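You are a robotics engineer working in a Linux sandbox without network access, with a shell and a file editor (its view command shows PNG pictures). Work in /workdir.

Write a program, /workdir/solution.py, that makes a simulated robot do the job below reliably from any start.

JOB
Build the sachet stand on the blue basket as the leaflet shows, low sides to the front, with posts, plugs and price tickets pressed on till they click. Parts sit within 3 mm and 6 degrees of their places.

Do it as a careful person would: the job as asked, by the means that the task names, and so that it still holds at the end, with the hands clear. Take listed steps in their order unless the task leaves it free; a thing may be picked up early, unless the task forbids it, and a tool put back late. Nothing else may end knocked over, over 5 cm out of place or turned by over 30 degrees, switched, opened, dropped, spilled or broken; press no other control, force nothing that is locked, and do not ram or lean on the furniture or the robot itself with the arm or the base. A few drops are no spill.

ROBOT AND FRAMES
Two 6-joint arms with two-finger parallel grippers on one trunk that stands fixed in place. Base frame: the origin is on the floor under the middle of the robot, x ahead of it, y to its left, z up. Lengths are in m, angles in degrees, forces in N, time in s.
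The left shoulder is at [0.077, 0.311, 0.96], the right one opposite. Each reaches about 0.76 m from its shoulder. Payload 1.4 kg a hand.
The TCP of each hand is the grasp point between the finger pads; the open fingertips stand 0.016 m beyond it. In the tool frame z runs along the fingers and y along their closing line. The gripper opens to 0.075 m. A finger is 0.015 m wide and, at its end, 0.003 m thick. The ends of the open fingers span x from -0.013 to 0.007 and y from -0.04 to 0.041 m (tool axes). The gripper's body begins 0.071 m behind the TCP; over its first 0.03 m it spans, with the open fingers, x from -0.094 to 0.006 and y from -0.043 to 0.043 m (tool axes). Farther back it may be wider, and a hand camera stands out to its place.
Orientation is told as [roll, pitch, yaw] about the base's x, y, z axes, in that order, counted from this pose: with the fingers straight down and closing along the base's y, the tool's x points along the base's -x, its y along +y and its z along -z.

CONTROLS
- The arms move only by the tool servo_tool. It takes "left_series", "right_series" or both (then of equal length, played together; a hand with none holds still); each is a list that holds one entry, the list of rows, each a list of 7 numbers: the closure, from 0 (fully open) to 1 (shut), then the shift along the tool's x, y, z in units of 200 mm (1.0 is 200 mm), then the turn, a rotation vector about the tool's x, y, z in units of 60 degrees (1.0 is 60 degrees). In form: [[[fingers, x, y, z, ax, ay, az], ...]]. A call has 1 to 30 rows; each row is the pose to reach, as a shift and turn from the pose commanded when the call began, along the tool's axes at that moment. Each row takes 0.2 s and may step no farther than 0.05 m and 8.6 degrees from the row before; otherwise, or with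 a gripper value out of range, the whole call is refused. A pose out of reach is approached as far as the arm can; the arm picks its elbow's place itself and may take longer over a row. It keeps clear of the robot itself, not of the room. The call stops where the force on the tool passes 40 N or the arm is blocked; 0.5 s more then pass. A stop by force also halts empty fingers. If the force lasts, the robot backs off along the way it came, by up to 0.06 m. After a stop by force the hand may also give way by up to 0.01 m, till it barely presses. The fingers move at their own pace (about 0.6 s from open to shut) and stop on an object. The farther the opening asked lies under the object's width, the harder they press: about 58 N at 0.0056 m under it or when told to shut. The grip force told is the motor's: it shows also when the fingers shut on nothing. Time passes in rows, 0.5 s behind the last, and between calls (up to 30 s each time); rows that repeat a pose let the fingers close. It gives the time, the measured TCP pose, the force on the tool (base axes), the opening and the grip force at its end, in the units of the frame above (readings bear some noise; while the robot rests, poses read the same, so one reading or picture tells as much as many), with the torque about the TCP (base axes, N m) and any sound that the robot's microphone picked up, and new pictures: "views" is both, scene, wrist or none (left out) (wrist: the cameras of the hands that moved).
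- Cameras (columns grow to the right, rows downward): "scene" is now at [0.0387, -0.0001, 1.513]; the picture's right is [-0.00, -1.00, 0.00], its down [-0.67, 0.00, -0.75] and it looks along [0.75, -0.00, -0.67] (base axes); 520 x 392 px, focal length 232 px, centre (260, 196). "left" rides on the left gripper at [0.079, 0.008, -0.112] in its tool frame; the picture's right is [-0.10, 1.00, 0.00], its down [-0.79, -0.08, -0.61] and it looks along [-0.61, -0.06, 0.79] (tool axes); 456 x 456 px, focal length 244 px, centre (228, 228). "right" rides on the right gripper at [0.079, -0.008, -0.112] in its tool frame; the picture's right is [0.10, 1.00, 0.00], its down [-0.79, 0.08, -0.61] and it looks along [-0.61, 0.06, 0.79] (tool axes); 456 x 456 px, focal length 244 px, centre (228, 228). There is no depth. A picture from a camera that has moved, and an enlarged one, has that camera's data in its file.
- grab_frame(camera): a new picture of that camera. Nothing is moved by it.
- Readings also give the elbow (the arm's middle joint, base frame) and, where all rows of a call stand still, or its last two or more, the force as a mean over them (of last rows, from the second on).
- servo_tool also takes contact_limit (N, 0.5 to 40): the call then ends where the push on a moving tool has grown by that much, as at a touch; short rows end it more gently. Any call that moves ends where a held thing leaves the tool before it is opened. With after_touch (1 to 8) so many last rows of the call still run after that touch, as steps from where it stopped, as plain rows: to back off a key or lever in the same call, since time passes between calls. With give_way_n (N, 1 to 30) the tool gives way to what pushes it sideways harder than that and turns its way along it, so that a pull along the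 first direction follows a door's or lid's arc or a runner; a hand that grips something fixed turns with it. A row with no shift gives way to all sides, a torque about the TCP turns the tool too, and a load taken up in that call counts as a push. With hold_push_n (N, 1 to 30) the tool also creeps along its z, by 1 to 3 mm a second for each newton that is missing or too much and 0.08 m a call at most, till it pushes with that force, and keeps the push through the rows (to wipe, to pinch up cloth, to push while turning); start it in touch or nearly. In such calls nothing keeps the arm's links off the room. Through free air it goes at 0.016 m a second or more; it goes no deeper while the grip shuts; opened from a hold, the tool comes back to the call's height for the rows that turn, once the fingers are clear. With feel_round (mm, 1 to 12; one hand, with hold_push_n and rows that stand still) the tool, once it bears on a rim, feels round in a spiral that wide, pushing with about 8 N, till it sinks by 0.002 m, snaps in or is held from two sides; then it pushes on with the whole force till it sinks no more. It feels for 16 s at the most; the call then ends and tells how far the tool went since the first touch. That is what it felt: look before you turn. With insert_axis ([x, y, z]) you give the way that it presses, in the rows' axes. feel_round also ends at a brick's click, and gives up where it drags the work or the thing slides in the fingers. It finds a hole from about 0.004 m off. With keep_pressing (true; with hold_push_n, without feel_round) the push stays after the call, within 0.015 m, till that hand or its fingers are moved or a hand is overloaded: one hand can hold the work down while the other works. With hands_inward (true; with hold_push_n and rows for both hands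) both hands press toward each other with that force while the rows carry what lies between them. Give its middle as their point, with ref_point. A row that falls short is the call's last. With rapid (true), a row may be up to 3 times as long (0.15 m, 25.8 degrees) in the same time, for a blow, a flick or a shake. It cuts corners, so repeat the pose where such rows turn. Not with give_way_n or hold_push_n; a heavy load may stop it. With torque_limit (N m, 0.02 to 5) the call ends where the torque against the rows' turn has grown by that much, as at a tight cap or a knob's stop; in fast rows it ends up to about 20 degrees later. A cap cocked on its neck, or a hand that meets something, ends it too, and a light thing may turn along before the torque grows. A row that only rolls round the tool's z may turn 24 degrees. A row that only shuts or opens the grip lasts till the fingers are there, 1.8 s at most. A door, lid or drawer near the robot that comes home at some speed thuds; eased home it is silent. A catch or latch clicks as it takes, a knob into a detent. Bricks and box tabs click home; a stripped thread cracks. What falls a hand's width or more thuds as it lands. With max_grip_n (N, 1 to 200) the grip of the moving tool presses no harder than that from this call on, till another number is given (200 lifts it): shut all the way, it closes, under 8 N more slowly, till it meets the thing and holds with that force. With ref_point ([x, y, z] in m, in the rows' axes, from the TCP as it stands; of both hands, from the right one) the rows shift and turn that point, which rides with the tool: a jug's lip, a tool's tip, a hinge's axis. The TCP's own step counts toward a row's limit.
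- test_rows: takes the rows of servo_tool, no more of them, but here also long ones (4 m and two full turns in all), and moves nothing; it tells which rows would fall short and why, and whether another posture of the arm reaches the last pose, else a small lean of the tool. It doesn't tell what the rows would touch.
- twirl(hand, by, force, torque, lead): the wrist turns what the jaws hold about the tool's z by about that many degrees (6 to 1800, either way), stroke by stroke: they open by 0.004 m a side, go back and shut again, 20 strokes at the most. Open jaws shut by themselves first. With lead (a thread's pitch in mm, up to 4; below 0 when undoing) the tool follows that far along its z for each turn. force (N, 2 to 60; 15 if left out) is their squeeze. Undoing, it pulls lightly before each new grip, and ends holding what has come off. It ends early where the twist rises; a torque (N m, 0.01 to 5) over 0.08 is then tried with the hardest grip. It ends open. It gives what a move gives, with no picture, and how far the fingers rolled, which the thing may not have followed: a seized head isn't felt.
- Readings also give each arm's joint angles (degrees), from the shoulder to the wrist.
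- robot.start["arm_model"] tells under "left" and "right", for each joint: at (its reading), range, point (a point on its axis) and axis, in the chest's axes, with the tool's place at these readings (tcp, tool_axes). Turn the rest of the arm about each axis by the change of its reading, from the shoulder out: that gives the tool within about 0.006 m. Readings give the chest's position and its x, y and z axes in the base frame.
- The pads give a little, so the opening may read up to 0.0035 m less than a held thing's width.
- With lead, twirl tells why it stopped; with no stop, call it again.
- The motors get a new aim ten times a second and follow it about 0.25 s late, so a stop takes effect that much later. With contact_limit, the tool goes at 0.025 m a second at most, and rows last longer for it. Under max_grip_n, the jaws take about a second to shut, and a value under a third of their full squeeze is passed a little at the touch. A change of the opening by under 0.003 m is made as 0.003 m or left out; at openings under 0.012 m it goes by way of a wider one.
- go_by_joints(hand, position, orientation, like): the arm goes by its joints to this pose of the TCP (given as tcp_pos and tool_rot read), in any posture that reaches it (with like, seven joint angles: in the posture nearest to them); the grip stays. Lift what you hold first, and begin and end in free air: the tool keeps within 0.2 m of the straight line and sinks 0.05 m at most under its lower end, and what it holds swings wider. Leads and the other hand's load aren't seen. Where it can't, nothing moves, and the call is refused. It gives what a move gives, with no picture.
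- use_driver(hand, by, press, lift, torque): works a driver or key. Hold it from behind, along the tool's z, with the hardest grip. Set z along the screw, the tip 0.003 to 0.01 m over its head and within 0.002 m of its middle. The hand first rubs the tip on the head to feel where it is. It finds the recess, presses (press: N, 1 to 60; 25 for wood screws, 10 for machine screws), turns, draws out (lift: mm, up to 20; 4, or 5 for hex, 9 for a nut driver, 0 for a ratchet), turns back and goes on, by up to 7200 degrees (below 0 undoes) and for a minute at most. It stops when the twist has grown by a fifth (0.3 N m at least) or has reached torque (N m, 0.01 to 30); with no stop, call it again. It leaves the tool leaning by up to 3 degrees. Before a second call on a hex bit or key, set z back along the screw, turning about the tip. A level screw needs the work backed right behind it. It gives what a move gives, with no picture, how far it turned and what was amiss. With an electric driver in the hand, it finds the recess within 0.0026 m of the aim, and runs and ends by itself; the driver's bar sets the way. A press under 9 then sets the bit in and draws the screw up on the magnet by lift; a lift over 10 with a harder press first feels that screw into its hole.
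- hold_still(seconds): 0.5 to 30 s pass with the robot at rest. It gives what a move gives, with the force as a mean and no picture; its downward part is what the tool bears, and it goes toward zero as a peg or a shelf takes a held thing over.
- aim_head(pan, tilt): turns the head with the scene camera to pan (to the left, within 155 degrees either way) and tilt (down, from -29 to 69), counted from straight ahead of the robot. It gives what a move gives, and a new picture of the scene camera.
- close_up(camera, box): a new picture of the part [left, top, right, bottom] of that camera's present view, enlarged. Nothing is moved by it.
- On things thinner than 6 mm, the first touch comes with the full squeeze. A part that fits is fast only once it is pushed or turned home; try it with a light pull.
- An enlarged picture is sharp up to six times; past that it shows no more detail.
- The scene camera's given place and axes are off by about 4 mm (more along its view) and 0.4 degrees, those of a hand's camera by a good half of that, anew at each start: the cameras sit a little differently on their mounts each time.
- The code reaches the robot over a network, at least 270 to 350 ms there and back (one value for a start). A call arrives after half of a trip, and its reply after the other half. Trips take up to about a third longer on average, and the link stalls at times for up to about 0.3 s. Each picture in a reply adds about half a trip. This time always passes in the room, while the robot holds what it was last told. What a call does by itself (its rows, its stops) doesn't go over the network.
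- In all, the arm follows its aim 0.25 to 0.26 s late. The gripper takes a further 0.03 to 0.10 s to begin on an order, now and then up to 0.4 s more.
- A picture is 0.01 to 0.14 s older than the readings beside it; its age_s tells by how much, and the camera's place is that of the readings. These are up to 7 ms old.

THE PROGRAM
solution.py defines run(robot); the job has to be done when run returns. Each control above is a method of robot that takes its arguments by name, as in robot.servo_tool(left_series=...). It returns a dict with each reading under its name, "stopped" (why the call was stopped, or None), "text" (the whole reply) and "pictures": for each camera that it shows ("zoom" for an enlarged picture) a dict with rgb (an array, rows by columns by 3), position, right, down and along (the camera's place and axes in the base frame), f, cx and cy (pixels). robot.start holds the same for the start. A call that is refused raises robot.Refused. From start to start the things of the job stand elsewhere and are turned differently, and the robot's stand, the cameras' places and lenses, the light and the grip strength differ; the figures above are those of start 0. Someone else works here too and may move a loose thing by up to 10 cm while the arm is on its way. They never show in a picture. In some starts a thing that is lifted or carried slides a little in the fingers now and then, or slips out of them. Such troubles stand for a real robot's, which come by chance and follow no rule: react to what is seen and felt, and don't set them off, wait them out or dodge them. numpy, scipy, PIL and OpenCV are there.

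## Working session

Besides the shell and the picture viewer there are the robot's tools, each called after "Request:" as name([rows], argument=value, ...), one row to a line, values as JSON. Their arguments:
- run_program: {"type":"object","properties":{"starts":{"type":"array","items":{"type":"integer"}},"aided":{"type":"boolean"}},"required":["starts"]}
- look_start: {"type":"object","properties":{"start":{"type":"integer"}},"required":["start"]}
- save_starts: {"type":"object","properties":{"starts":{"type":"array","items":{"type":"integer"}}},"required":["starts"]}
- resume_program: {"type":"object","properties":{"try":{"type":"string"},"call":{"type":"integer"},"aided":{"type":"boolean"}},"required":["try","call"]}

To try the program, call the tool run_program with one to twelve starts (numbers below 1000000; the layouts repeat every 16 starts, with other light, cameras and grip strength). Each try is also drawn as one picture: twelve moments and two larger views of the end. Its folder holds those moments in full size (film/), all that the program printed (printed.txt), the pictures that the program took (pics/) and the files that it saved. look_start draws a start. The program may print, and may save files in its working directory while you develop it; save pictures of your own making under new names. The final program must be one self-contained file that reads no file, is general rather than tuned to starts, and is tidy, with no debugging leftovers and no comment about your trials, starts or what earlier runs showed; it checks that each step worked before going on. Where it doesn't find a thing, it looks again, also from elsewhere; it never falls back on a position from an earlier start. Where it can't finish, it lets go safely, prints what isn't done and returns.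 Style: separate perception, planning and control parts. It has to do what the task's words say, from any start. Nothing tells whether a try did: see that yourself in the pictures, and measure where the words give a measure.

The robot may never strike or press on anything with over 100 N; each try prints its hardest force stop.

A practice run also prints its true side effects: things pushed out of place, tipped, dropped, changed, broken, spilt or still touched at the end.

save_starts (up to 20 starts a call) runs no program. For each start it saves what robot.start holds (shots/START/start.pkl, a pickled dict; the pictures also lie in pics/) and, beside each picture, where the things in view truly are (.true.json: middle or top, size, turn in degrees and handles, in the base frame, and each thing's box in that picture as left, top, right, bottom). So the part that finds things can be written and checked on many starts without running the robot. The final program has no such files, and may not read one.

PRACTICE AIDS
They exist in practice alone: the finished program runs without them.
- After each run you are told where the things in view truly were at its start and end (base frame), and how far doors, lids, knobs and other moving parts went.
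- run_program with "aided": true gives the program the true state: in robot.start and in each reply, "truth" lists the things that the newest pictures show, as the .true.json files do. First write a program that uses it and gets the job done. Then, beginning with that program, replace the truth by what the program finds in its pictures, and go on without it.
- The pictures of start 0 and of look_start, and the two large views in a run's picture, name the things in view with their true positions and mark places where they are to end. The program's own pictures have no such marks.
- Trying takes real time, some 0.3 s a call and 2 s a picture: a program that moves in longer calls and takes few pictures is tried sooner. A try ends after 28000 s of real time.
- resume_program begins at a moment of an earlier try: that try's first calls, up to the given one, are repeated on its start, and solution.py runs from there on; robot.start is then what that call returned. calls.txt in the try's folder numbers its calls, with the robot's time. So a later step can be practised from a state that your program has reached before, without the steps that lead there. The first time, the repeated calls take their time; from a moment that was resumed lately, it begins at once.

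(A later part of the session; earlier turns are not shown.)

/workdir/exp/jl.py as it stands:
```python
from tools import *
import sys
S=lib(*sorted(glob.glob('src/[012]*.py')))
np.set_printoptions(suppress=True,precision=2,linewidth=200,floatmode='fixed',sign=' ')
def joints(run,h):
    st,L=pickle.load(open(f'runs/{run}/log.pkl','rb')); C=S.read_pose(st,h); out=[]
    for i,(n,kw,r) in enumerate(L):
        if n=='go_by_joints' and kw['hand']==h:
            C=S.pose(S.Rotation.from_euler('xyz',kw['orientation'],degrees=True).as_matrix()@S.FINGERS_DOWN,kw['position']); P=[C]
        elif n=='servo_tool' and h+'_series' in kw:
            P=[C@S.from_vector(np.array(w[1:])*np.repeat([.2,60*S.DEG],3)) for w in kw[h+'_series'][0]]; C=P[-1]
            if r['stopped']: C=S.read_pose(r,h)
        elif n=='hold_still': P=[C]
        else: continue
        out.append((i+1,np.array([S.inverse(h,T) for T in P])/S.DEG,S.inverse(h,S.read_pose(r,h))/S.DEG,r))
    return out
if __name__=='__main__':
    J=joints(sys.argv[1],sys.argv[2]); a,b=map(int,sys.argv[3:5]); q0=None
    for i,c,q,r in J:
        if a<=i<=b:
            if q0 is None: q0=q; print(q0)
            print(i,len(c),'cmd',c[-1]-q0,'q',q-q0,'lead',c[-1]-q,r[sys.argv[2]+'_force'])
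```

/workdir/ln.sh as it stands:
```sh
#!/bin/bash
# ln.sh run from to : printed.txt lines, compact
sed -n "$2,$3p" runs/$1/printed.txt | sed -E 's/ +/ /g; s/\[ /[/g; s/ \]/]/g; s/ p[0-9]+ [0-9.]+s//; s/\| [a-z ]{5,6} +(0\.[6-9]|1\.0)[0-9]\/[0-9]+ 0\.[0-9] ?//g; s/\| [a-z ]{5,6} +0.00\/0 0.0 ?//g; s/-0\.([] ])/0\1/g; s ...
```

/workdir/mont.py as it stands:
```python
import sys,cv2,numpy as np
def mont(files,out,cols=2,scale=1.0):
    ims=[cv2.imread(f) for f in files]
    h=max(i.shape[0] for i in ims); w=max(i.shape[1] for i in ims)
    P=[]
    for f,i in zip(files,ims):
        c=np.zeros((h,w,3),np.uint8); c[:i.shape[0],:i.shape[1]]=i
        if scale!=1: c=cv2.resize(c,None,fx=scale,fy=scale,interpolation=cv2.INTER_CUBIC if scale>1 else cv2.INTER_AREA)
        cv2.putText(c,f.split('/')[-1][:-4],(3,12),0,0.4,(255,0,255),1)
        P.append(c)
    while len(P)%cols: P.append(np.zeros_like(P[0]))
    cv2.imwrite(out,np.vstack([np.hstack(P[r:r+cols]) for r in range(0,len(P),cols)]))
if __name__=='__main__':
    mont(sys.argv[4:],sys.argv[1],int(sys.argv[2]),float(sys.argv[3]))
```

View /workdir/runs/024_start64/film.png

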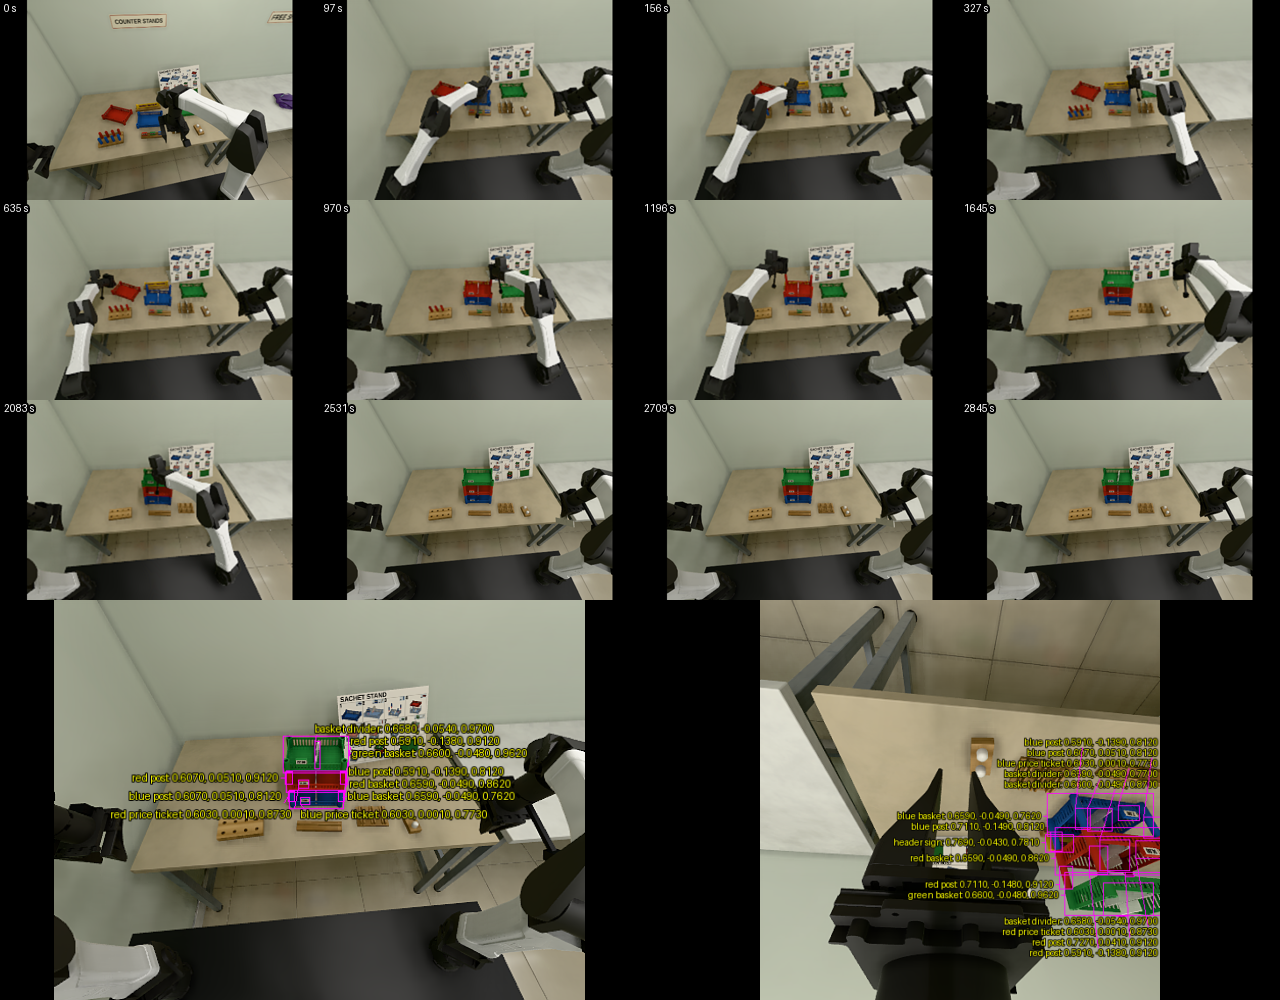

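```bash
cd /workdir && ./ln.sh 024_start64 364 600
```

```text
=== step 13 green basket call 551 time 1280.3 cpu 92
 hold right green basket tilt 52 hd 0 [-4 -95 38] w 3 q [-15 65 64 -1 -10 -8]
 fit107 c557 0.95/65 | right [0.1 -1.3 -0.7][-0.2 0.1 0.4] | green 0.95/65 1.2
 settle 6 [0 0 -0.7] [-0.1 0.2 0.3]
 fit108 c565 0.94/119 | right [0.4 0.9 0.4][-0.3 -0.1 -0.1] 
 settle 3 [-1.1 -0.5 -1.5] [0.2 0.4 0]
 width 0.0025
 fit109 c570 0.97/126 | right [0 0 0][0 0 0] | grip [0.1 0.1 -0.8][0.1 0.4 0.2] 0.97/126
 fit110 c575 0.96/482 | right [-1.3 0.1 0.2][-0.2 -0.2 -0.3] | blue b 0.99/121 1.8 | grip [-0.2 0.3 -0.1][0.1 -0.2 -0.4] 0.95/242
 fit111 c578 0.93/196 | right [0 -0.4 0.2][0.1 0 -0.1] | grip [0 -0.2 0.1][0.1 0.1 0.2] 0.98/125
 seen c578 [3.7 -2 41.6] [0 0.2 -0.1] F 
 fit112 c581 0.95/454 | right [-0.4 0.2 -0.8][-0.1 0 -0.2] | grip [0 0.1 0][-0.1 -0.1 -0.1] 0.96/240
 seen c581 [-4.6 0.4 17.2] [0.7 0.6 -0.3] F 
 settle 5 [-0.4 0 1] [-0.1 0.4 -0.4]
 settle c586 [-1.1 -0.2 16] [0.4 0.3 0.3] F [-7.0 -2.4 -3.6]
 shift c587 [-0.2 0.2 6.9] [0.2 0 0.1] F [4.3 1.2 -0.9]
 shift c588 [0.1 0.2 1.3] [0 -0.1 0.1] F [6.1 2.1 1.6]
 fingers c590 [0.2 -0.6 2.8] [-0.1 0 0] F [-2.5 -1.6 -1.5]
 shift c591 [0 0 0] [0 0 0] F [-7.0 -2.2 -3.1]
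 fit113 c593 0.97/347 | right [0.2 0.5 -0.2][-0.1 0.1 0] 
 seen c593 [0.3 -0.2 0.2] [-0.1 0.1 0] F 
=== step 14 green ticket call 593 time 1379.4 cpu 96
 hold left green ticket tilt 52 hd 0 [-7 0 34] w 38 q [-47 47 96 -11 -31 -30]
 fit114 c600 0.93/474 | left [1.1 -0.8 0.4][0.1 -0.1 0.1] | divide 0.91/47 1.0
 settle 1 [-0.1 -0.4 -0.4] [0.1 0 0]
 fit115 c603 0.87/378 | left [-0.2 0.1 0.2][0 -0.1 0] 
 settle 1 [0.5 0.8 1] [0.1 -0.2 -0.2]
 width 0.0369
 fit116 c606 0.85/374 | left [0.3 -0.6 -0.2][0.1 0 0.1] | grip [-0.2 0 0.7][-0.1 0.3 -0.1] 0.88/60
 fit117 c612 0.91/1023 | left [0.2 -0.3 0.3][0 0 0.1] | blue b 0.92/519 1.0 | header 0.00/3 0.0 | divide 0.85/123 1.9 | grip [-0.1 0 -0.1][0 0.9 0.1] 0.90/246
 fit118 c614 0.88/198 | left [-0.7 -0.2 -1.8][0.1 0 0] | grip [0 0 0.1][-0.1 0.9 -0.1] 0.91/54
 seen c614 [-3.7 0.7 43.1] [1.1 -0.2 0.5] F 
 fit119 c618 0.95/601 | left [0.7 -0.2 0.5][-0.1 0.1 -0.2] | grip [0.2 0 -0.4][0 0.2 -0.1] 0.99/206
 seen c618 [-1.8 0.7 23.7] [0.2 0.2 -0.3] F 
 settle 2 [-0.5 0.2 -0.2] [0.3 0 0.1]
 settle c620 [-0.8 0.1 17.3] [0 0.1 -0.3] F [-1.3 0.4 1.5]
 shift c621 [-1.5 0.7 10.2] [0.3 -0.1 -0.2] F [1.9 -1.2 0.9]
 shift c622 [-1.3 0.6 6.9] [0.3 -0.1 -0.2] F [3.4 -3.3 1.6]
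 shift c623 [-1.1 -0.1 2.1] [0 0.1 -0.3] F [2.4 -1.1 0.6]
 fit120 c624 0.95/300 | left [-0.2 0.5 0.8][-0.2 -0.2 -0.1] | grip [0.1 0 0][0 0.1 0] 0.94/48
 seen c624 [-0.4 0.3 1.7] [-0.2 0.1 0.3] F 
 bear 4 c625 [0.5 0.1 1.1] [-0.6 0.2 0.3] F [3.9 -2.3 6.1]
 !! call 626 ['heard: snap']
 bear 7 c626 [-0.4 -0.2 0] [-0.3 0.1 0.2] F [-1.1 1.3 4.7]
 bear 0 c627 [-0.5 1.1 0.1] [-0.3 0 0.4] F [-3.0 2.4 -1.5]
 fingers c629 [0.7 0.6 0.9] [-0.6 0.1 0.4] F [0.1 -1.0 0.4]
 shift c630 [0 0 0] [0 0 0] F [-5.3 3.6 -1.8]
=== step 15 white divider call 630 time 1474.1 cpu 102
 hold right white divider tilt 60 hd 0 [-4 0 46] w 3 q [16 35 130 -44 18 11]
 fit121 c636 0.83/416 | right [-0.3 -1 0.6][0.1 0.1 0] | header 0.56/9 1.0 
 settle 2 [0.5 -0.6 0.6] [0.2 -0.3 0]
 fit122 c640 0.73/508 | right [0.3 0.8 0][-0.1 0 0.2] | header 0.33/9 0.0 
 settle 4 [0.6 -0.2 1.8] [-0.2 -0.3 0.2]
 width 0.0019
 fit123 c646 0.70/475 | right [0 -0.4 0.1][0.1 0 0] | header 0.43/7 0.2 | divide 0.54/169 0.1 | grip [-0.3 0.3 -0.1][-0.2 -0.4 0.1] 0.88/42
 fit124 c646 0.71/474 | right [0 -0.5 0.2][0.1 0 0] | header 0.43/7 0.1 | divide 0.56/169 0.2 | grip [-0.4 0.3 -0.1][-0.2 -0.6 0] 0.88/41
 fit125 c646 0.70/471 | right [0 -0.5 0.2][0.1 0 0] | header 0.43/7 0.1 | divide 0.55/168 0.2 | grip [-0.4 0.3 -0.1][-0.1 -0.6 0] 0.87/39
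 fit126 c651 0.92/781 | right [-0.2 0.2 0][-0.1 0 -0.2] | grip [0.4 -0.1 0.3][-0.1 0.9 0.1] 0.99/74
 fit127 c654 0.91/164 | right [0.3 -0.6 0.4][0 0.1 0] | grip [-0.2 0 -1.5][-0.2 -0.7 -0.7] 0.92/74
 fit128 c657 0.93/336 | right [-0.2 0.1 0][-0.2 0 -0.3] | grip [0.2 0.1 0.7][0.4 0.1 0.6] 0.70/73
 seen c657 [-7.3 1.5 40.4] [-0.1 -0.3 -0.4] F 
 settle 10 [0.8 0.3 -3.2] [0 -0.1 0]
 settle c667 [2.2 0.4 26.3] [-0.1 0 0] F [4.7 2.9 2.3]
 shift c668 [2.2 0.9 26.5] [-0.3 -0.3 0] F [4.7 2.9 2.1]
 shift c669 [2.2 0.9 26.7] [-0.6 -0.6 0.1] F [5.9 3.8 3.1]
 shift c670 [2.2 0.8 27.2] [-1 -0.8 -0.1] F [6.1 3.6 4.1]
 fit129 c674 0.90/325 | right [0.2 -0.2 0.2][0 0 0] | blue b 0.98/255 1.0 | grip [-0.3 -0.5 0.6][3 -0.1 -0.5] 0.61/70
 fit130 c674 0.89/328 | right [0 -0.2 -0.2][0 0 -0.1] | grip [2.6 -0.5 4.4][2 5.6 -0.4] 0.58/73
 fit131 c674 0.93/331 | right [0 -0.2 -0.3][0 0 -0.1] | grip [5.7 -0.2 9.4][1.5 11 -0.6] 0.73/75
 seen c674 [-3.1 0.4 26] [10.7 0.8 -1.1] F 
 settle 6 [0.7 0.1 0.8] [0.2 -0.1 -0.1]
 settle c680 [1.2 0.1 30.4] [-0.1 0.1 -0.2] F [3.5 2.0 -0.4]
 shift c681 [1.5 -0.3 26.1] [-0.3 0.4 0] F [-1.8 -1.9 0.5]
 shift c682 [2.7 -0.6 25.1] [-0.7 0.3 -0.3] F [2.4 0.0 1.6]
 shift c683 [2.9 -0.4 20.9] [-0.8 0.2 -0.3] F [0.3 1.2 0.9]
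 shift c684 [6.1 2.1 19.3] [-2.1 -0.8 -0.4] F [-0.1 0.0 3.5]
 shift c685 [9.9 4.3 18.6] [-3.8 -1.9 -0.9] F [-1.3 0.5 3.2]
 shift c686 [14.4 7.5 18.2] [-5.6 -3.3 -1.1] F [-2.6 -1.2 2.2]
 width 0.0019
 fingers c687 [14.5 7.4 18] [-5.6 -3.3 -1.1] F [-1.9 -1.7 3.6]
the white divider sticks on its way in; looking again
 fit132 c693 0.99/313 | blue b 0.99/313 1.9
 fit134 c694 1.00/88 | post r 1.00/88 1.4
 fit138 c695 0.96/1058 | scene camera [0 0.6 0.7][0 0 0] 
 survey: missing []
=== step 15 white divider call 695 time 1653.1 cpu 113
 fit139 c699 0.93/150 | right [1.2 0.5 -0.4][0 -0.2 0.2] | blue b 0.95/76 2.2 | grip [-3.1 0.3 -3][-2.2 -5.8 0.7] 0.91/74
 fit140 c702 0.95/310 | right [-0.2 0.4 -0.2][-0.2 0 -0.2] | blue b 0.98/240 1.6 | grip [-1 0 -1.1][0.1 -1.6 -1.3] 0.84/70
 seen c702 [-2.5 -1.4 39.9] [-1.9 1.2 0.1] F 
 settle 6 [-0.4 -0.1 -2] [0 0 0.2]
 settle c708 [1 0 27.5] [0 -0.2 -0.1] F [6.2 4.2 0.8]
 shift c709 [1.1 0.3 26.2] [-0.2 -0.4 0] F [5.1 2.6 2.3]
 shift c710 [2 0.9 26.9] [-0.7 -0.7 0] F [7.4 4.3 2.9]
 shift c711 [2.4 0.9 27.5] [-1.1 -1 -0.1] F [5.8 4.2 2.4]
 fit141 c715 0.93/338 | right [-0.2 -0.7 0.4][0.1 0 0] | grip [1.1 0 -0.6][1.3 1.6 0.5] 0.73/71
 seen c715 [-1.4 0.1 32.6] [1.4 0.1 -1.4] F 
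 settle 2 [-0.5 0.3 -0.9] [0 0.2 0.2]
 settle c717 [-0.3 0.4 28.6] [0.2 -0.2 -0.1] F [-3.2 -1.6 -1.4]
 shift c718 [-0.1 0.3 26.6] [0.2 -0.3 -0.1] F [4.9 3.4 1.7]
 shift c719 [0.8 1 27.1] [-0.4 -0.6 0] F [4.5 3.9 2.9]
 shift c720 [0.8 1.1 27.1] [-0.4 -0.6 0] F [3.5 2.9 2.5]
 fit142 c724 0.90/360 | right [0 0.8 -0.2][-0.1 0 0] | grip [2.2 -0.1 2.3][1.2 3.7 -0.1] 0.58/71
 fit143 c724 0.93/325 | right [-0.3 1.1 -0.2][0 0.1 -0.1] | blue b 0.96/291 1.2 | grip [-3.6 1.8 1.3][-1.7 1.2 -3.7] 0.65/34
 fit144 c724 0.93/322 | right [-0.3 1.1 -0.2][0 0.1 -0.1] | blue b 0.96/292 1.2 | grip [-3.3 1.5 0.7][-1.4 1.4 -3.6] 0.67/30
 seen c724 [1.5 0.6 33.2] [1.3 2.5 3.2] F 
 settle 8 [0.6 0.3 2.5] [-0.1 -0.4 0.4]
 settle c732 [3.4 0.8 32.1] [-0.5 -0.4 -0.1] F [-0.3 0.4 2.3]
 shift c733 [4.8 1.9 32.1] [-1.3 -1.2 -0.2] F [6.0 3.2 3.4]
 shift c734 [5.2 3 31.5] [-1.7 -1.7 0] F [4.5 3.3 3.1]
 shift c735 [6.5 4.2 31.4] [-2 -1.9 0] F [4.0 3.5 2.8]
 fit145 c739 0.90/310 | right [0.2 -0.4 0.9][0.3 0 0] | grip [-0.4 0 -0.3][-0.6 -0.1 0.5] 0.50/32
 fit146 c739 0.87/343 | right [0 -0.3 1][0.5 0 0] | grip [1.3 0.7 3.2][1.8 1.1 -4.5] 0.60/68
 fit147 c739 0.83/343 | right [0 -0.3 1][0.5 0 0] | grip [-6.6 0.5 -2.2][-0.2 1.3 -3.1] 0.40/67
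 seen c739 [1.3 -0.3 34.5] [-0.2 -0.1 -0.2] F 
 settle 4 [-0.3 0.3 -0.7] [-0.1 -0.5 0.5]
 settle c743 [1.1 1.9 28.9] [-0.5 -0.5 -0.1] F [5.7 4.4 1.2]
 shift c744 [2.1 2.3 23.2] [-0.8 -0.6 -0.1] F [5.3 3.7 1.8]
 shift c745 [2.2 2.1 21] [-0.9 -0.7 -0.2] F [3.6 2.6 1.5]
 shift c746 [3 2.9 15.1] [-1.2 -0.9 -0.2] F [1.5 0.2 2.6]
 shift c747 [6.2 3.9 12.2] [-2.6 -1.5 -0.4] F [2.2 1.9 5.4]
 shift c748 [9.8 5.2 11.9] [-3.8 -2.2 -0.8] F [-0.2 0.8 5.8]
 width 0.0019
 fingers c749 [9.8 5.2 11.9] [-3.8 -2.2 -0.8] F [-0.6 1.4 6.1]
the white divider sticks on its way in; looking again
 fit148 c756 0.99/311 | blue b 0.99/311 2.7
 fit150 c757 1.00/88 | post r 1.00/88 1.6
 fit154 c758 0.96/1051 | scene camera [0 0.4 0.5][0 0 0] | blue b 0.95/551 1.4 
 survey: missing []
=== step 15 white divider call 758 time 1817.5 cpu 122
 fit155 c762 0.88/149 | right [-0.3 0.3 -0.1][-0.1 0 0.3] | blue b 0.98/88 1.7 | grip [0.8 0.8 0.2][0.3 -2.4 1.9] 0.74/61
 fit156 c765 0.94/317 | right [0.7 -0.1 -0.6][0 0 -0.1] | blue b 0.98/249 1.2 | grip [-1.7 -0.6 -1.2][1.8 -2.9 -1.4] 0.78/68
 seen c765 [-2.6 -1.1 39.4] [-3.2 2 -0.8] F 
 settle 1 [0.1 0.7 -0.4] [0 -0.2 -0.3]
 settle c766 [1.6 0.5 29.1] [-0.2 0.2 0.1] F [-6.8 -4.0 -3.2]
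 shift c767 [2.1 1.7 24.9] [-0.3 -0.3 0.3] F [2.9 3.6 0.6]
 shift c768 [2.3 1.5 25.2] [-0.7 -0.5 0.2] F [5.5 4.9 3.5]
 shift c769 [2.3 1.8 25.3] [-0.9 -0.7 0.2] F [5.6 4.8 1.8]
 fit157 c773 0.93/339 | right [-0.3 -0.1 -0.1][0 0 0] | grip [0.4 -0.2 0][0.8 1 -1.3] 0.78/73
 seen c773 [0.4 -1 32.6] [0.9 1.5 -0.2] F 
 settle 2 [-0.2 -0.2 -0.4] [0.3 0.2 -0.1]
 settle c775 [0.1 -0.5 29] [0.3 0.3 -0.2] F [1.5 2.6 -1.4]
 shift c776 [0.4 0.2 25.4] [-0.1 -0.1 0] F [6.4 4.0 3.0]
 shift c777 [0.5 0.4 25.8] [-0.3 -0.3 0] F [5.8 4.2 2.9]
 shift c778 [0.7 0.7 26] [-0.6 -0.5 0] F [6.2 4.1 1.4]
 fit158 c782 0.93/334 | right [0.3 0.1 -0.1][-0.1 0.1 0] | grip [0.3 -0.5 0.5][0.9 0.3 -0.9] 0.70/70
 seen c782 [1.5 -0.8 31.5] [0.3 1.3 -0.3] F 
 settle 1 [0.2 0.7 -0.7] [0.6 0.4 -0.4]
 settle c783 [2.1 0.1 28.7] [0.5 0.6 -0.3] F [5.8 4.5 1.6]
 shift c784 [2.2 0.2 26.6] [0.5 0.6 -0.3] F [5.4 3.5 0.7]
 shift c785 [2.8 2.1 27.8] [0 0 0] F [6.8 4.1 1.3]
 shift c786 [2.7 1.6 26.2] [0 -0.1 0] F [6.7 4.1 2.2]
 fit159 c790 0.93/368 | right [-0.1 0 -0.3][0 0 0] | grip [0.5 0.2 0.2][0.5 2.7 -1.2] 0.73/75
 seen c790 [-1.9 -1.1 29.9] [2.8 1.4 0.2] F 
 settle 2 [0.1 -0.5 -0.5] [0.2 0.1 -0.2]
 settle c792 [1 0.4 28.9] [0.1 0.3 -0.1] F [0.5 -0.7 -0.7]
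 shift c793 [2.2 2.1 27.8] [-0.5 -0.1 0] F [5.1 3.0 2.6]
 shift c794 [1.7 2 22.7] [-0.5 0 -0.1] F [-1.5 -0.5 -1.1]
 shift c795 [2.3 2.4 22.2] [-0.8 -0.2 0] F [5.7 3.7 1.6]
 bear 6 c796 [3.3 3.1 22.5] [-1.2 -0.5 -0.1] F [2.6 1.4 7.9]
 fit160 c800 0.91/345 | right [0.3 0.3 0.8][0 -0.1 0] | grip [1.3 0.3 0.9][1.3 3.6 -1.9] 0.80/70
 seen c800 [-0.5 -0.3 29.6] [3.3 2.2 -0.3] F 
 settle 5 [0.4 0.5 0.7] [-0.2 0.1 -0.1]
 settle c805 [2.1 -0.6 30.2] [0.1 0 0.2] F [3.8 3.1 1.0]
 shift c806 [1.9 -0.2 22.7] [0 -0.2 0.1] F [-4.1 -3.4 -1.2]
 shift c807 [2.6 0.4 20.6] [-0.2 -0.2 0.1] F [0.2 0.5 1.1]
 shift c808 [3.2 2.7 10.2] [-0.5 -0.5 0.1] F [0.4 0.2 1.5]
 shift c809 [5.3 2.9 8.5] [-1.5 -1.1 -0.2] F [-4.1 -2.2 4.6]
 shift c810 [5.9 4.3 8.6] [-2 -1.5 -0.1] F [0.1 -0.5 4.6]
 width 0.0019
 fingers c811 [6.1 4.1 8.6] [-2 -1.5 -0.2] F [-0.4 -0.2 4.9]
the white divider sticks on its way in; looking again
 fit163 c819 0.99/88 | post r 0.99/88 1.0
 fit164 c819 0.99/76 | ticket 0.99/76 1.0
 fit167 c820 0.96/1055 | scene camera [0 0.3 0.4][0 0 0] | blue b 0.95/555 1.2 
 survey: missing []
=== step 15 white divider call 820 time 1976.5 cpu 128
 fit168 c823 0.66/153 | right [-0.4 0 -0.5][0 0.1 0.2] | blue b 0.91/78 1.3 | grip [-0.1 0.1 -0.1][-2.4 1.1 1.8] 0.40/75
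 fit169 c824 0.85/422 | right [-0.6 -1 -0.6][0.1 0.1 0.3] | grip [0 0.1 -0.1][-2.4 1.1 1.7] 0.38/73
 fit170 c824 0.90/483 | right [-0.3 -1.6 -1.9][-0.2 0.2 0.3] | grip [-1.6 -1.7 0][-4.8 -13.6 6.6] 0.76/133
 fit171 c824 0.96/419 | right [-0.3 -1.6 -1.9][-0.2 0.2 0.2] | grip [-2.2 -1.6 -2.5][-4.7 -4.1 8.2] 0.93/72
 fit172 c827 0.94/376 | right [-0.1 0.6 1.1][0 -0.2 -0.3] | grip [0.4 -0.2 0.3][0.1 -0.8 -1.8] 0.80/74
 seen c827 [-3.2 -1.5 33.9] [-0.8 2.1 0.7] F 
 settle 3 [0.2 0.3 -0.9] [-0.2 0 0]
 settle c830 [1.5 0.4 28.6] [0 -0.1 0.2] F [-0.5 -0.7 -1.6]
 shift c831 [2.5 0.7 25.4] [-0.3 -0.3 0] F [6.7 4.3 1.2]
 shift c832 [2.8 1.4 25.8] [-0.8 -0.7 0.1] F [-1.6 -1.2 0.8]
 shift c833 [2.8 1.2 25.9] [-0.8 -0.9 -0.1] F [4.8 2.3 1.4]
 fit173 c837 0.93/331 | right [-0.1 -0.1 0.3][0 0 0.1] | grip [0.9 0.2 0.5][1.2 2 -1.8] 0.76/75
 seen c837 [-0.2 -0.4 31.5] [1.7 1.8 -0.2] F 
 settle 6 [0.3 -0.3 -1.5] [-0.1 0 0.1]
 settle c843 [0.7 -0.1 28] [0 -0.2 0] F [5.9 3.9 0.3]
 shift c844 [1.1 0.2 26.4] [-0.5 -0.5 0] F [6.0 3.5 2.6]
 shift c845 [2 1 26.7] [-0.8 -0.8 0] F [5.5 2.8 2.1]
 shift c846 [2.7 1.5 27.3] [-1.4 -1.2 0] F [3.5 2.1 2.5]
 fit174 c850 0.92/356 | right [-0.2 0.1 0.3][0 0 0] | grip [1 0.4 0.1][0.8 1.3 -1.3] 0.80/79
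 seen c850 [-0.5 -0.7 31.8] [1 1.4 0.1] F 
 settle 1 [-0.5 0.7 -1.3] [0.2 0.2 -0.3]
 settle c851 [1.6 0.3 28.1] [0.3 0.3 -0.1] F [6.2 4.2 1.2]
 shift c852 [2.9 0.7 27] [-0.5 -0.2 -0.1] F [6.1 4.5 1.3]
 shift c853 [2.9 1.1 27.4] [-0.5 -0.4 0] F [5.2 3.4 1.6]
 shift c854 [2.8 1.1 23] [-0.5 -0.3 -0.1] F [4.8 2.5 1.4]
 bear 6 c855 [3.1 2 21.6] [-0.7 -0.4 0] F [1.7 0.1 6.2]
 fit175 c859 0.88/355 | right [0.3 0.3 -0.3][0 0.1 0] | grip [1.9 0.6 1.2][1.2 3.4 -1.6] 0.72/80
 seen c859 [-2.4 -0.5 31.3] [3.4 1.9 -0.2] F 
 settle 2 [-0.4 -0.3 -1.6] [0.2 0.2 -0.3]
 settle c861 [0.4 0.5 27.9] [0.2 0.4 -0.1] F [3.0 1.4 -0.2]
 shift c862 [0.6 0.7 22.7] [0.2 0.4 -0.1] F [0.5 0.7 1.7]
 shift c863 [1 1.3 16.6] [0.2 0.3 0] F [-2.5 -2.0 0.4]
 shift c864 [4.1 2.7 14.8] [-1.2 -0.4 -0.5] F [-0.9 0.4 3.7]
 shift c865 [7.5 3.6 13.9] [-2.6 -1.1 -0.7] F [-0.9 0.4 4.2]
 shift c866 [10.9 5.8 12.5] [-4.3 -2.3 -1] F [-0.5 0.4 5.9]
 width 0.0019
 fingers c867 [10.9 5.8 12.6] [-4.3 -2.3 -1] F [-0.4 0.5 4.9]
the white divider sticks on its way in; looking again
 fit176 c874 0.99/350 | blue b 0.99/350 8.6
 fit179 c875 0.99/76 | ticket 0.99/76 2.0
 fit181 c876 0.85/85 | plug r 0.85/85 1.3
 fit182 c876 0.97/1131 | scene camera [0 0.2 0.2][0 0 0] | blue b 0.98/631 1.0 
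 survey: missing []
=== step 15 white divider call 876 time 2119.7 cpu 137
 fit183 c881 0.71/207 | right [0.1 0.2 -0.1][0 0 0.2] | grip [0.5 0.1 0.5][-1.5 -0.6 1.1] 0.59/126
 fit184 c882 0.87/478 | right [0.1 -0.3 -0.3][0 0.1 0.3] | grip [-0.6 0.1 -0.6][-1.4 0.9 1.2] 0.60/127
```

```bash
cd /workdir && ./py mont.py /tmp/m.png 1 0.9 runs/024_start64/fit128.jpg runs/024_start64/fit131.jpg && ls runs/024_start64/pics | head -5; ls runs/024_start64/pics | wc -l; grep -E "fit12[6-9]|fit13[01]|fit14[0-7]" runs/024_start64/printed.txt | cut -c1-40
```

```text
000_left.json
000_left.png
000_right.json
000_right.png
000_scene.json
628
   fit126 c651 p176 1.1s 0.92/781 | righ
   fit127 c654 p177 0.2s 0.91/164 | righ
   fit128 c657 p179 0.5s 0.93/336 | righ
   fit129 c674 p181 0.5s 0.90/325 | righ
   fit130 c674 p181 0.8s 0.89/328 | righ
   fit131 c674 p181 0.7s 0.93/331 | righ
   fit140 c702 p189 0.6s 0.95/310 | righ
   fit141 c715 p191 0.6s 0.93/338 | righ
   fit142 c724 p193 0.5s 0.90/360 | righ
   fit143 c724 p193 0.8s 0.93/325 | righ
   fit144 c724 p193 0.7s 0.93/322 | righ
   fit145 c739 p195 0.5s 0.90/310 | righ
   fit146 c739 p195 0.8s 0.87/343 | righ
   fit147 c739 p195 0.7s 0.83/343 | righ
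```

View /tmp/m.png

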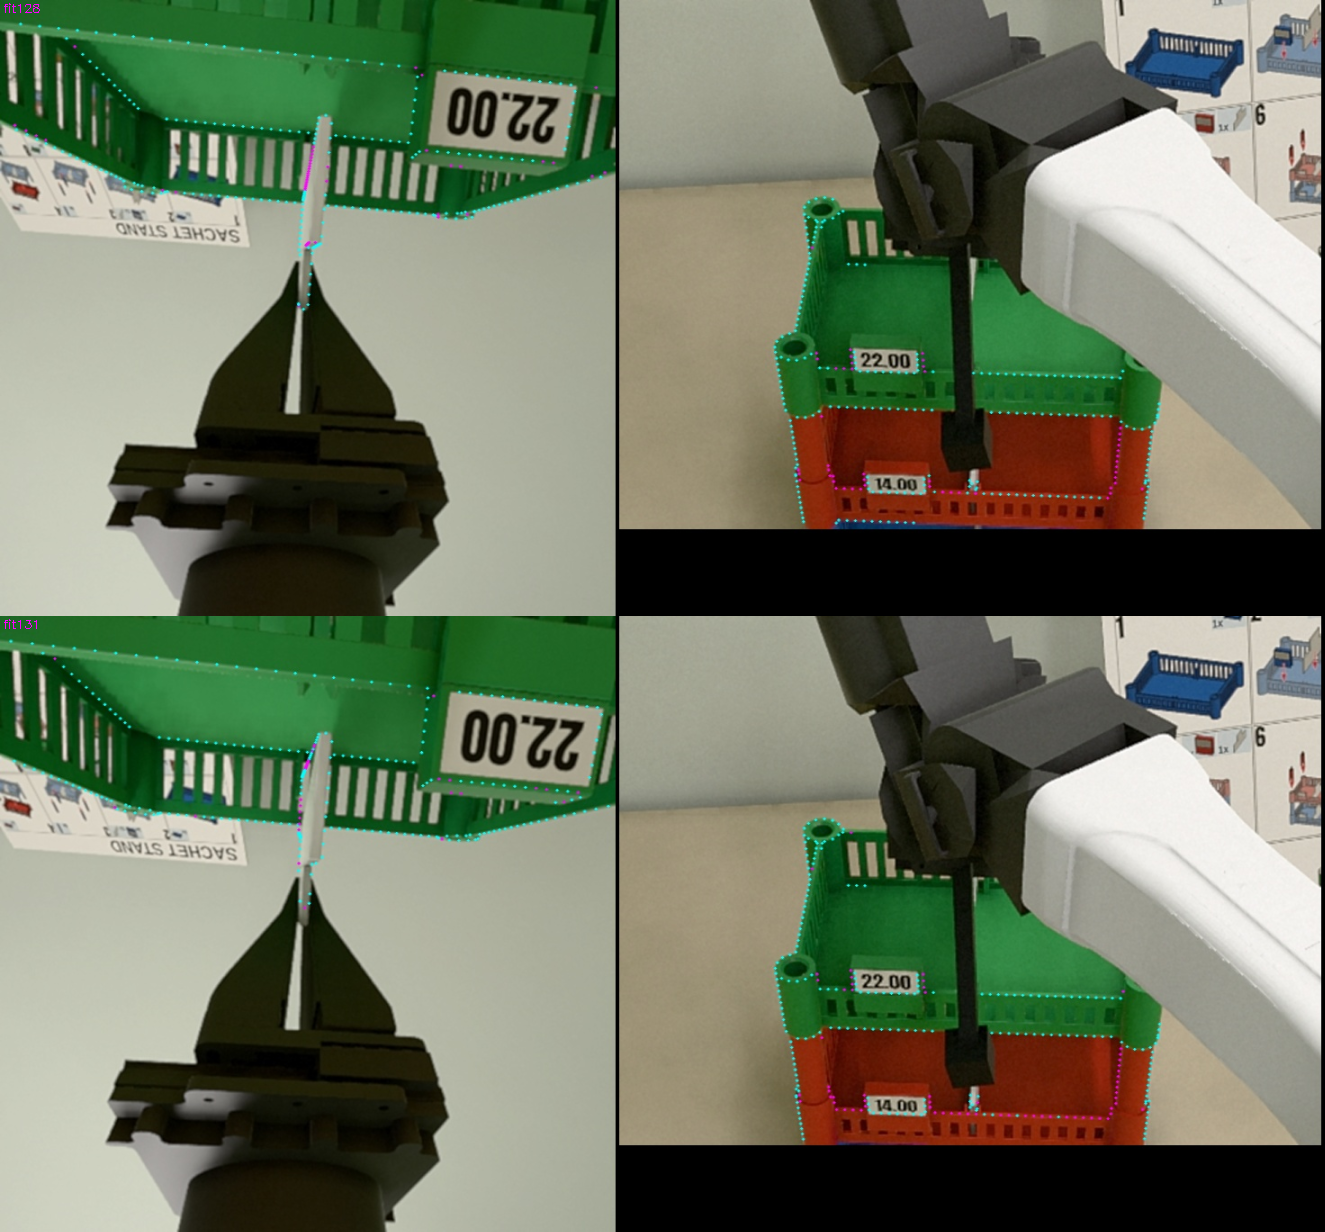

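```bash
cd /workdir && cat src/40_control.py; ./py exp/jl.py 024_start64 right 653 672
```

```text
# ======================================================================================
# Control
# ======================================================================================

class Stopped(Trouble):
    """A move ended early."""


class Arm:
    """Moves one soft arm. All aims are joint angles; the commands lead them by the joints' play."""

    STIFFNESS = np.array([76.0, 76.0, 76.0, 9.5, 9.5, 9.5])
    PLAY = np.array([0.31, 1.02, 0.44, 0.44, 0.51, 0.44]) * DEG
    DROOP = np.array([0.0, -0.2, 0.0, -0.05, 0.0, 0.0]) * DEG
    NUDGE = np.array([0.06, 0.12, 0.15, 0.2, 0.25, 0.25]) * DEG
    BACKLASH = np.array([0.1, 0, 0, 0, 0, 0]) * DEG
    FLEX = 0.055
    WIDEST = 75 * MM
    NO_LOAD = (0.0, np.zeros(3))

    def __init__(self, robot, hand):
        self.robot, self.hand, self.side = robot, hand, hand.side
        self.partner = None
        self.command, self.adrift = forward(self.side, hand.q), True
        self.motors, self.lag = hand.q, np.zeros(6)
        self.load = self.NO_LOAD
        self.closure = 0.0
        self.clicked = False

    @property
    def aim(self):
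        return inverse(self.side, self.command)

    def send(self, commands, **options):
        """Plays joint commands, one a row. A stop leaves the commands of both arms adrift."""
        self.anchor()
        for first in range(0, len(commands), 30):
            batch = np.clip([bent(q) for q in commands[first:first + 30]], *JOINT_RANGE.T)
            steps = [to_vector(inv(self.command) @ forward(self.side, q)) for q in batch]
            rows = [[self.closure, *(step / np.repeat([0.2, 60 * DEG], 3)).tolist()] for step in steps]
            try:
                reply = self.robot.servo_tool(**{self.side + "_series": [rows]}, **options)
            except self.robot.Refused as refusal:
                raise Stopped(f"a move was refused: {refusal}") from refusal
            if reply["stopped"]:
                self.adrift = self.partner.adrift = True
                self._take_in(reply, [inverse(self.side, read_pose(reply, self.side))])
                raise Stopped(reply["stopped"])
            self._take_in(reply, batch)

    def anchor(self):
        """Sets the command anew where it is no longer known exactly."""
        if self.adrift:
            T = forward(self.side, self.hand.q)
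            angles = Rotation.from_matrix(T[:3, :3] @ FINGERS_DOWN).as_euler("xyz", degrees=True).tolist()
            with contextlib.suppress(self.robot.Refused):
                reply = self.robot.go_by_joints(hand=self.side, position=T[:3, 3].tolist(), orientation=angles)
                self._take_in(reply, [self.hand.q])
                self.adrift = bool(reply["stopped"])

    def _take_in(self, reply, commands):
        """Reads a reply. The links lag behind the motors by their flex and their backlash."""
        motors = inverse(self.side, read_pose(reply, self.side))
        went = motors - self.motors
        for q in commands:
            went = np.where(np.abs(commands[-1] - q) > DEG, commands[-1] - q, went)
        self.lag = np.clip(self.lag + 0.7 * went, -self.BACKLASH, self.BACKLASH)
        self.motors, self.command = motors, forward(self.side, commands[-1])
        self.hand.moved(motors - self.lag - self.FLEX * (commands[-1] - motors), reply[self.side + "_grip_width"])
        self.clicked |= "snap" in str(reply.get("heard"))

    def glide(self, commands, pace, **options):
        """Leads the command through joint positions at `pace` degrees a row, easing into the last."""
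        route = np.array([self.aim, *commands])
        way = np.r_[0, np.cumsum(np.abs(np.diff(route, axis=0)) @ LEVERS + 1e-9)] / DEG
        strides = [0.0]
        while sum(strides) < way[-1]:
            strides.append(min(pace, 0.12 + 1.7 * strides[-1]))
        at = np.cumsum(strides[::-1]) / sum(strides) * way[-1]
        self.send(np.column_stack([np.interp(at, way, joint) for joint in route.T]), **options)

    def follow(self, route, pace=3.5, play=PLAY):
        """Moves through joint positions, taking up each joint's play as it turns round."""
        if min(map(joint_room, route)) < -5:
            raise Trouble(f"the {self.side} arm cannot take the posture that is needed")
        commands, q = [], self.hand.q
        lead = np.clip(self.aim - q - self.sag(q), -2.5 * self.PLAY, 2.5 * self.PLAY)
        for goal in route:
            way = np.sign(goal - q)
            lead = lead + way * np.maximum(play - way * lead, 0) * ramp(np.abs(goal - q), 0, self.NUDGE)
            commands += [q + lead + self.sag(q), goal + lead + self.sag(goal)]
            q = goal
        self.glide(commands, pace)

    def line(self, T, pace=1.0, play=PLAY):
        """Moves the hand straight to a true pose."""
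        start = self.hand.world
        count = 1 + int(np.linalg.norm(T[:3, 3] - start[:3, 3]) / (15 * MM))
        self.follow([self.hand.joints_for(between(start, T, k / count)) for k in range(1, count + 1)], pace, play)

    def shift(self, mm, pace=1.0):
        self.line(shift_mm(*mm) @ self.hand.world, pace)

    def settle(self, T, within, points=((0, 0, 0),)):
        """Creeps to a true pose till `points` (in the hand's axes) are `within` mm of their places."""
        play = 0.85 * self.PLAY
        for attempt in range(9):
            miss = (apply(T, points) - apply(self.hand.world, points)) / MM
            twist = to_vector(inv(T) @ self.hand.world)[3:]
            worst = max(np.hypot(*miss.T[:2]).max() / within, abs(miss[:, 2].mean()) / 1.4, np.abs(twist).max() / DEG)
            if worst < 1 + 0.12 * attempt:
                return
            self.adrift |= attempt == 5 and worst > 4
            goal = T @ from_vector(np.r_[0, 0, 0, np.clip(twist, -0.15 * DEG, 0.15 * DEG)])
            goal[:3, 3] += (apply(T, points) - apply(goal, points)).mean(0)
            before, wanted = self.hand.q, self.hand.joints_for(goal)
            self.line(goal, 0.7, play)
            overshoot = np.sign(wanted - before) * (self.hand.q - wanted)
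            play = np.maximum(play - np.maximum(overshoot, 0), 0.3 * self.PLAY)

    def sag(self, q):
        """The lead that bears the arm and its load."""
        return self.DROOP + self.yielding(q, self.load[0] * UP, self.load[1])

    def yielding(self, q, force, point):
        """How far the joints give under a force at a point given in the hand's axes."""
        push = self.hand.pose_at(q)[:3, :3].T @ force
        return jacobian(self.side, q).T @ np.r_[push, np.cross(point, push)] / self.STIFFNESS

    def bear(self, T, force, point):
        """Pushes with a force through a point, on something that keeps the hand at the true pose T."""
        q = self.hand.joints_for(T)
        way = np.sign(np.round((self.hand.joints_for(pose(None, 3 * MM * unit(force)) @ T) - q) / self.NUDGE))
        self.glide([q + self.sag(q) + self.PLAY * way + self.yielding(q, force, point)], 1.5)

    def press(self, point, hardest=23, leeway=8):
        """Presses straight down through a point of the hand, harder and harder till it clicks, gives way
        or slides more than `leeway` mm aside."""
        T = self.hand.world.copy()
        with contextlib.suppress(Stopped):
            for force in (4, 7, 10, *range(13, hardest + 1, 2)):
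                *aside, sunk = (apply(T, point) - apply(self.hand.world, point)) / MM
                if self.clicked or sunk > 5 + 0.25 * force or np.hypot(*aside) > leeway + 0.08 * force:
                    break
                self.bear(T, -force * UP, point)
            self.bear(T, -0.1 * UP, point)

    def relax(self):
        """Takes all push off the hand where it stands."""
        self.glide([self.hand.q + self.sag(self.hand.q)], 3.0)

    def fingers(self, width, **options):
        self.closure = float(np.clip(1 - width / self.WIDEST, 0, 1))
        self.send([self.aim] * 2, **options)


[ 30.99  51.92  30.73  42.91  33.81  22.19]
653 29 cmd [ 0.37  0.61 -0.28  0.07  0.53  0.50] q [ 0.00  0.00  0.00  0.00  0.00  0.00] lead [ 0.37  0.61 -0.28  0.07  0.53  0.50] [-0.8, -0.8, 0.0]
655 14 cmd [ 0.56 -2.42  6.83 -5.20  0.79  1.95] q [ 0.41 -1.21  5.53 -3.83  0.55  1.59] lead [ 0.16 -1.21  1.30 -1.38  0.24  0.36] [5.0, 3.0, 1.9]
658 12 cmd [-0.65  0.83  6.63 -6.84 -0.49  0.41] q [-0.38  0.24  6.43 -6.48 -0.07  0.99] lead [-0.27  0.59  0.20 -0.36 -0.42 -0.58] [5.4, 4.7, 5.2]
659 7 cmd [-0.79 -1.15  5.92 -5.99 -0.61  0.10] q [-0.61  0.05  5.61 -5.70 -0.28  0.61] lead [-0.18 -1.21  0.31 -0.29 -0.33 -0.50] [3.1, 2.2, -0.5]
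660 5 cmd [-0.25 -1.34  6.52 -6.32 -0.42  0.40] q [-0.32 -0.74  7.47 -6.47 -0.24  0.62] lead [ 0.07 -0.60 -0.95  0.15 -0.17 -0.23] [3.4, 1.9, -0.8]
661 9 cmd [-0.24  0.48  4.10 -5.05 -0.38  0.43] q [-0.35 -0.29  4.94 -5.32 -0.21  0.64] lead [ 0.11  0.78 -0.84  0.27 -0.16 -0.21] [-6.2, -3.2, -2.7]
662 7 cmd [-0.44  0.51  6.75 -6.64 -0.69  0.40] q [-0.46  0.45  7.21 -6.49 -0.27  0.33] lead [ 0.02  0.06 -0.46 -0.16 -0.42  0.07] [2.6, 2.3, 1.3]
663 1 cmd [-0.46  0.45  7.23 -6.48 -0.25  0.33] q [-0.44  0.48  7.06 -6.35 -0.23  0.26] lead [-0.02 -0.03  0.17 -0.13 -0.02  0.07] [3.6, 1.7, 0.8]
664 8 cmd [-0.24  0.99  3.60 -4.56 -0.49  0.74] q [-0.30  0.85  3.51 -4.24 -0.26  0.46] lead [ 0.06  0.14  0.09 -0.32 -0.23  0.28] [-5.0, -4.1, -2.4]
665 8 cmd [-0.23 -0.54  6.10 -6.24 -0.46  0.75] q [-0.34  0.46  5.85 -5.63 -0.19  0.46] lead [ 0.12 -1.01  0.25 -0.61 -0.27  0.29] [11.5, 6.6, 3.9]
666 8 cmd [-0.21  0.97  3.90 -4.56 -0.48  0.91] q [-0.32  1.30  2.57 -3.67 -0.34  0.60] lead [ 0.12 -0.34  1.34 -0.89 -0.15  0.32] [-6.4, -3.2, -2.4]
667 10 cmd [-0.37 -0.46  6.84 -6.64 -0.50  0.87] q [-0.39 -0.02  6.82 -6.69 -0.28  0.60] lead [ 0.02 -0.44  0.02  0.05 -0.22  0.27] [4.7, 2.9, 2.3]
668 13 cmd [-0.33 -2.07 10.29 -9.62 -0.48  0.88] q [-0.36 -0.55  7.92 -7.57 -0.32  0.69] lead [ 0.02 -1.52  2.37 -2.05 -0.15  0.19] [4.7, 2.9, 2.1]
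669 10 cmd [ -0.31  -2.51  10.60 -10.05  -0.46   0.88] q [-0.42 -1.45  9.76 -8.96 -0.41  0.68] lead [ 0.11 -1.06  0.83 -1.09 -0.05  0.20] [5.9, 3.8, 3.1]
670 6 cmd [ -0.30  -2.97  11.83 -10.99  -0.45   0.89] q [ -0.35  -2.12  11.17 -10.04  -0.29   0.73] lead [ 0.06 -0.85  0.66 -0.95 -0.16  0.15] [6.1, 3.6, 4.1]
671 5 cmd [ -0.42  -2.34  11.08 -10.19  -0.24   0.73] q [ -0.47  -2.32  11.66 -10.46  -0.27   0.70] lead [ 0.05 -0.02 -0.58  0.28  0.03  0.03] [5.2, 2.9, 2.6]
672 15 cmd [-0.04  1.16  3.51 -3.93 -0.14  0.67] q [-0.23  0.94  3.01 -4.01 -0.33  0.72] lead [ 0.20  0.22  0.50  0.09  0.20 -0.05] [2.5, -0.1, 1.3]
```

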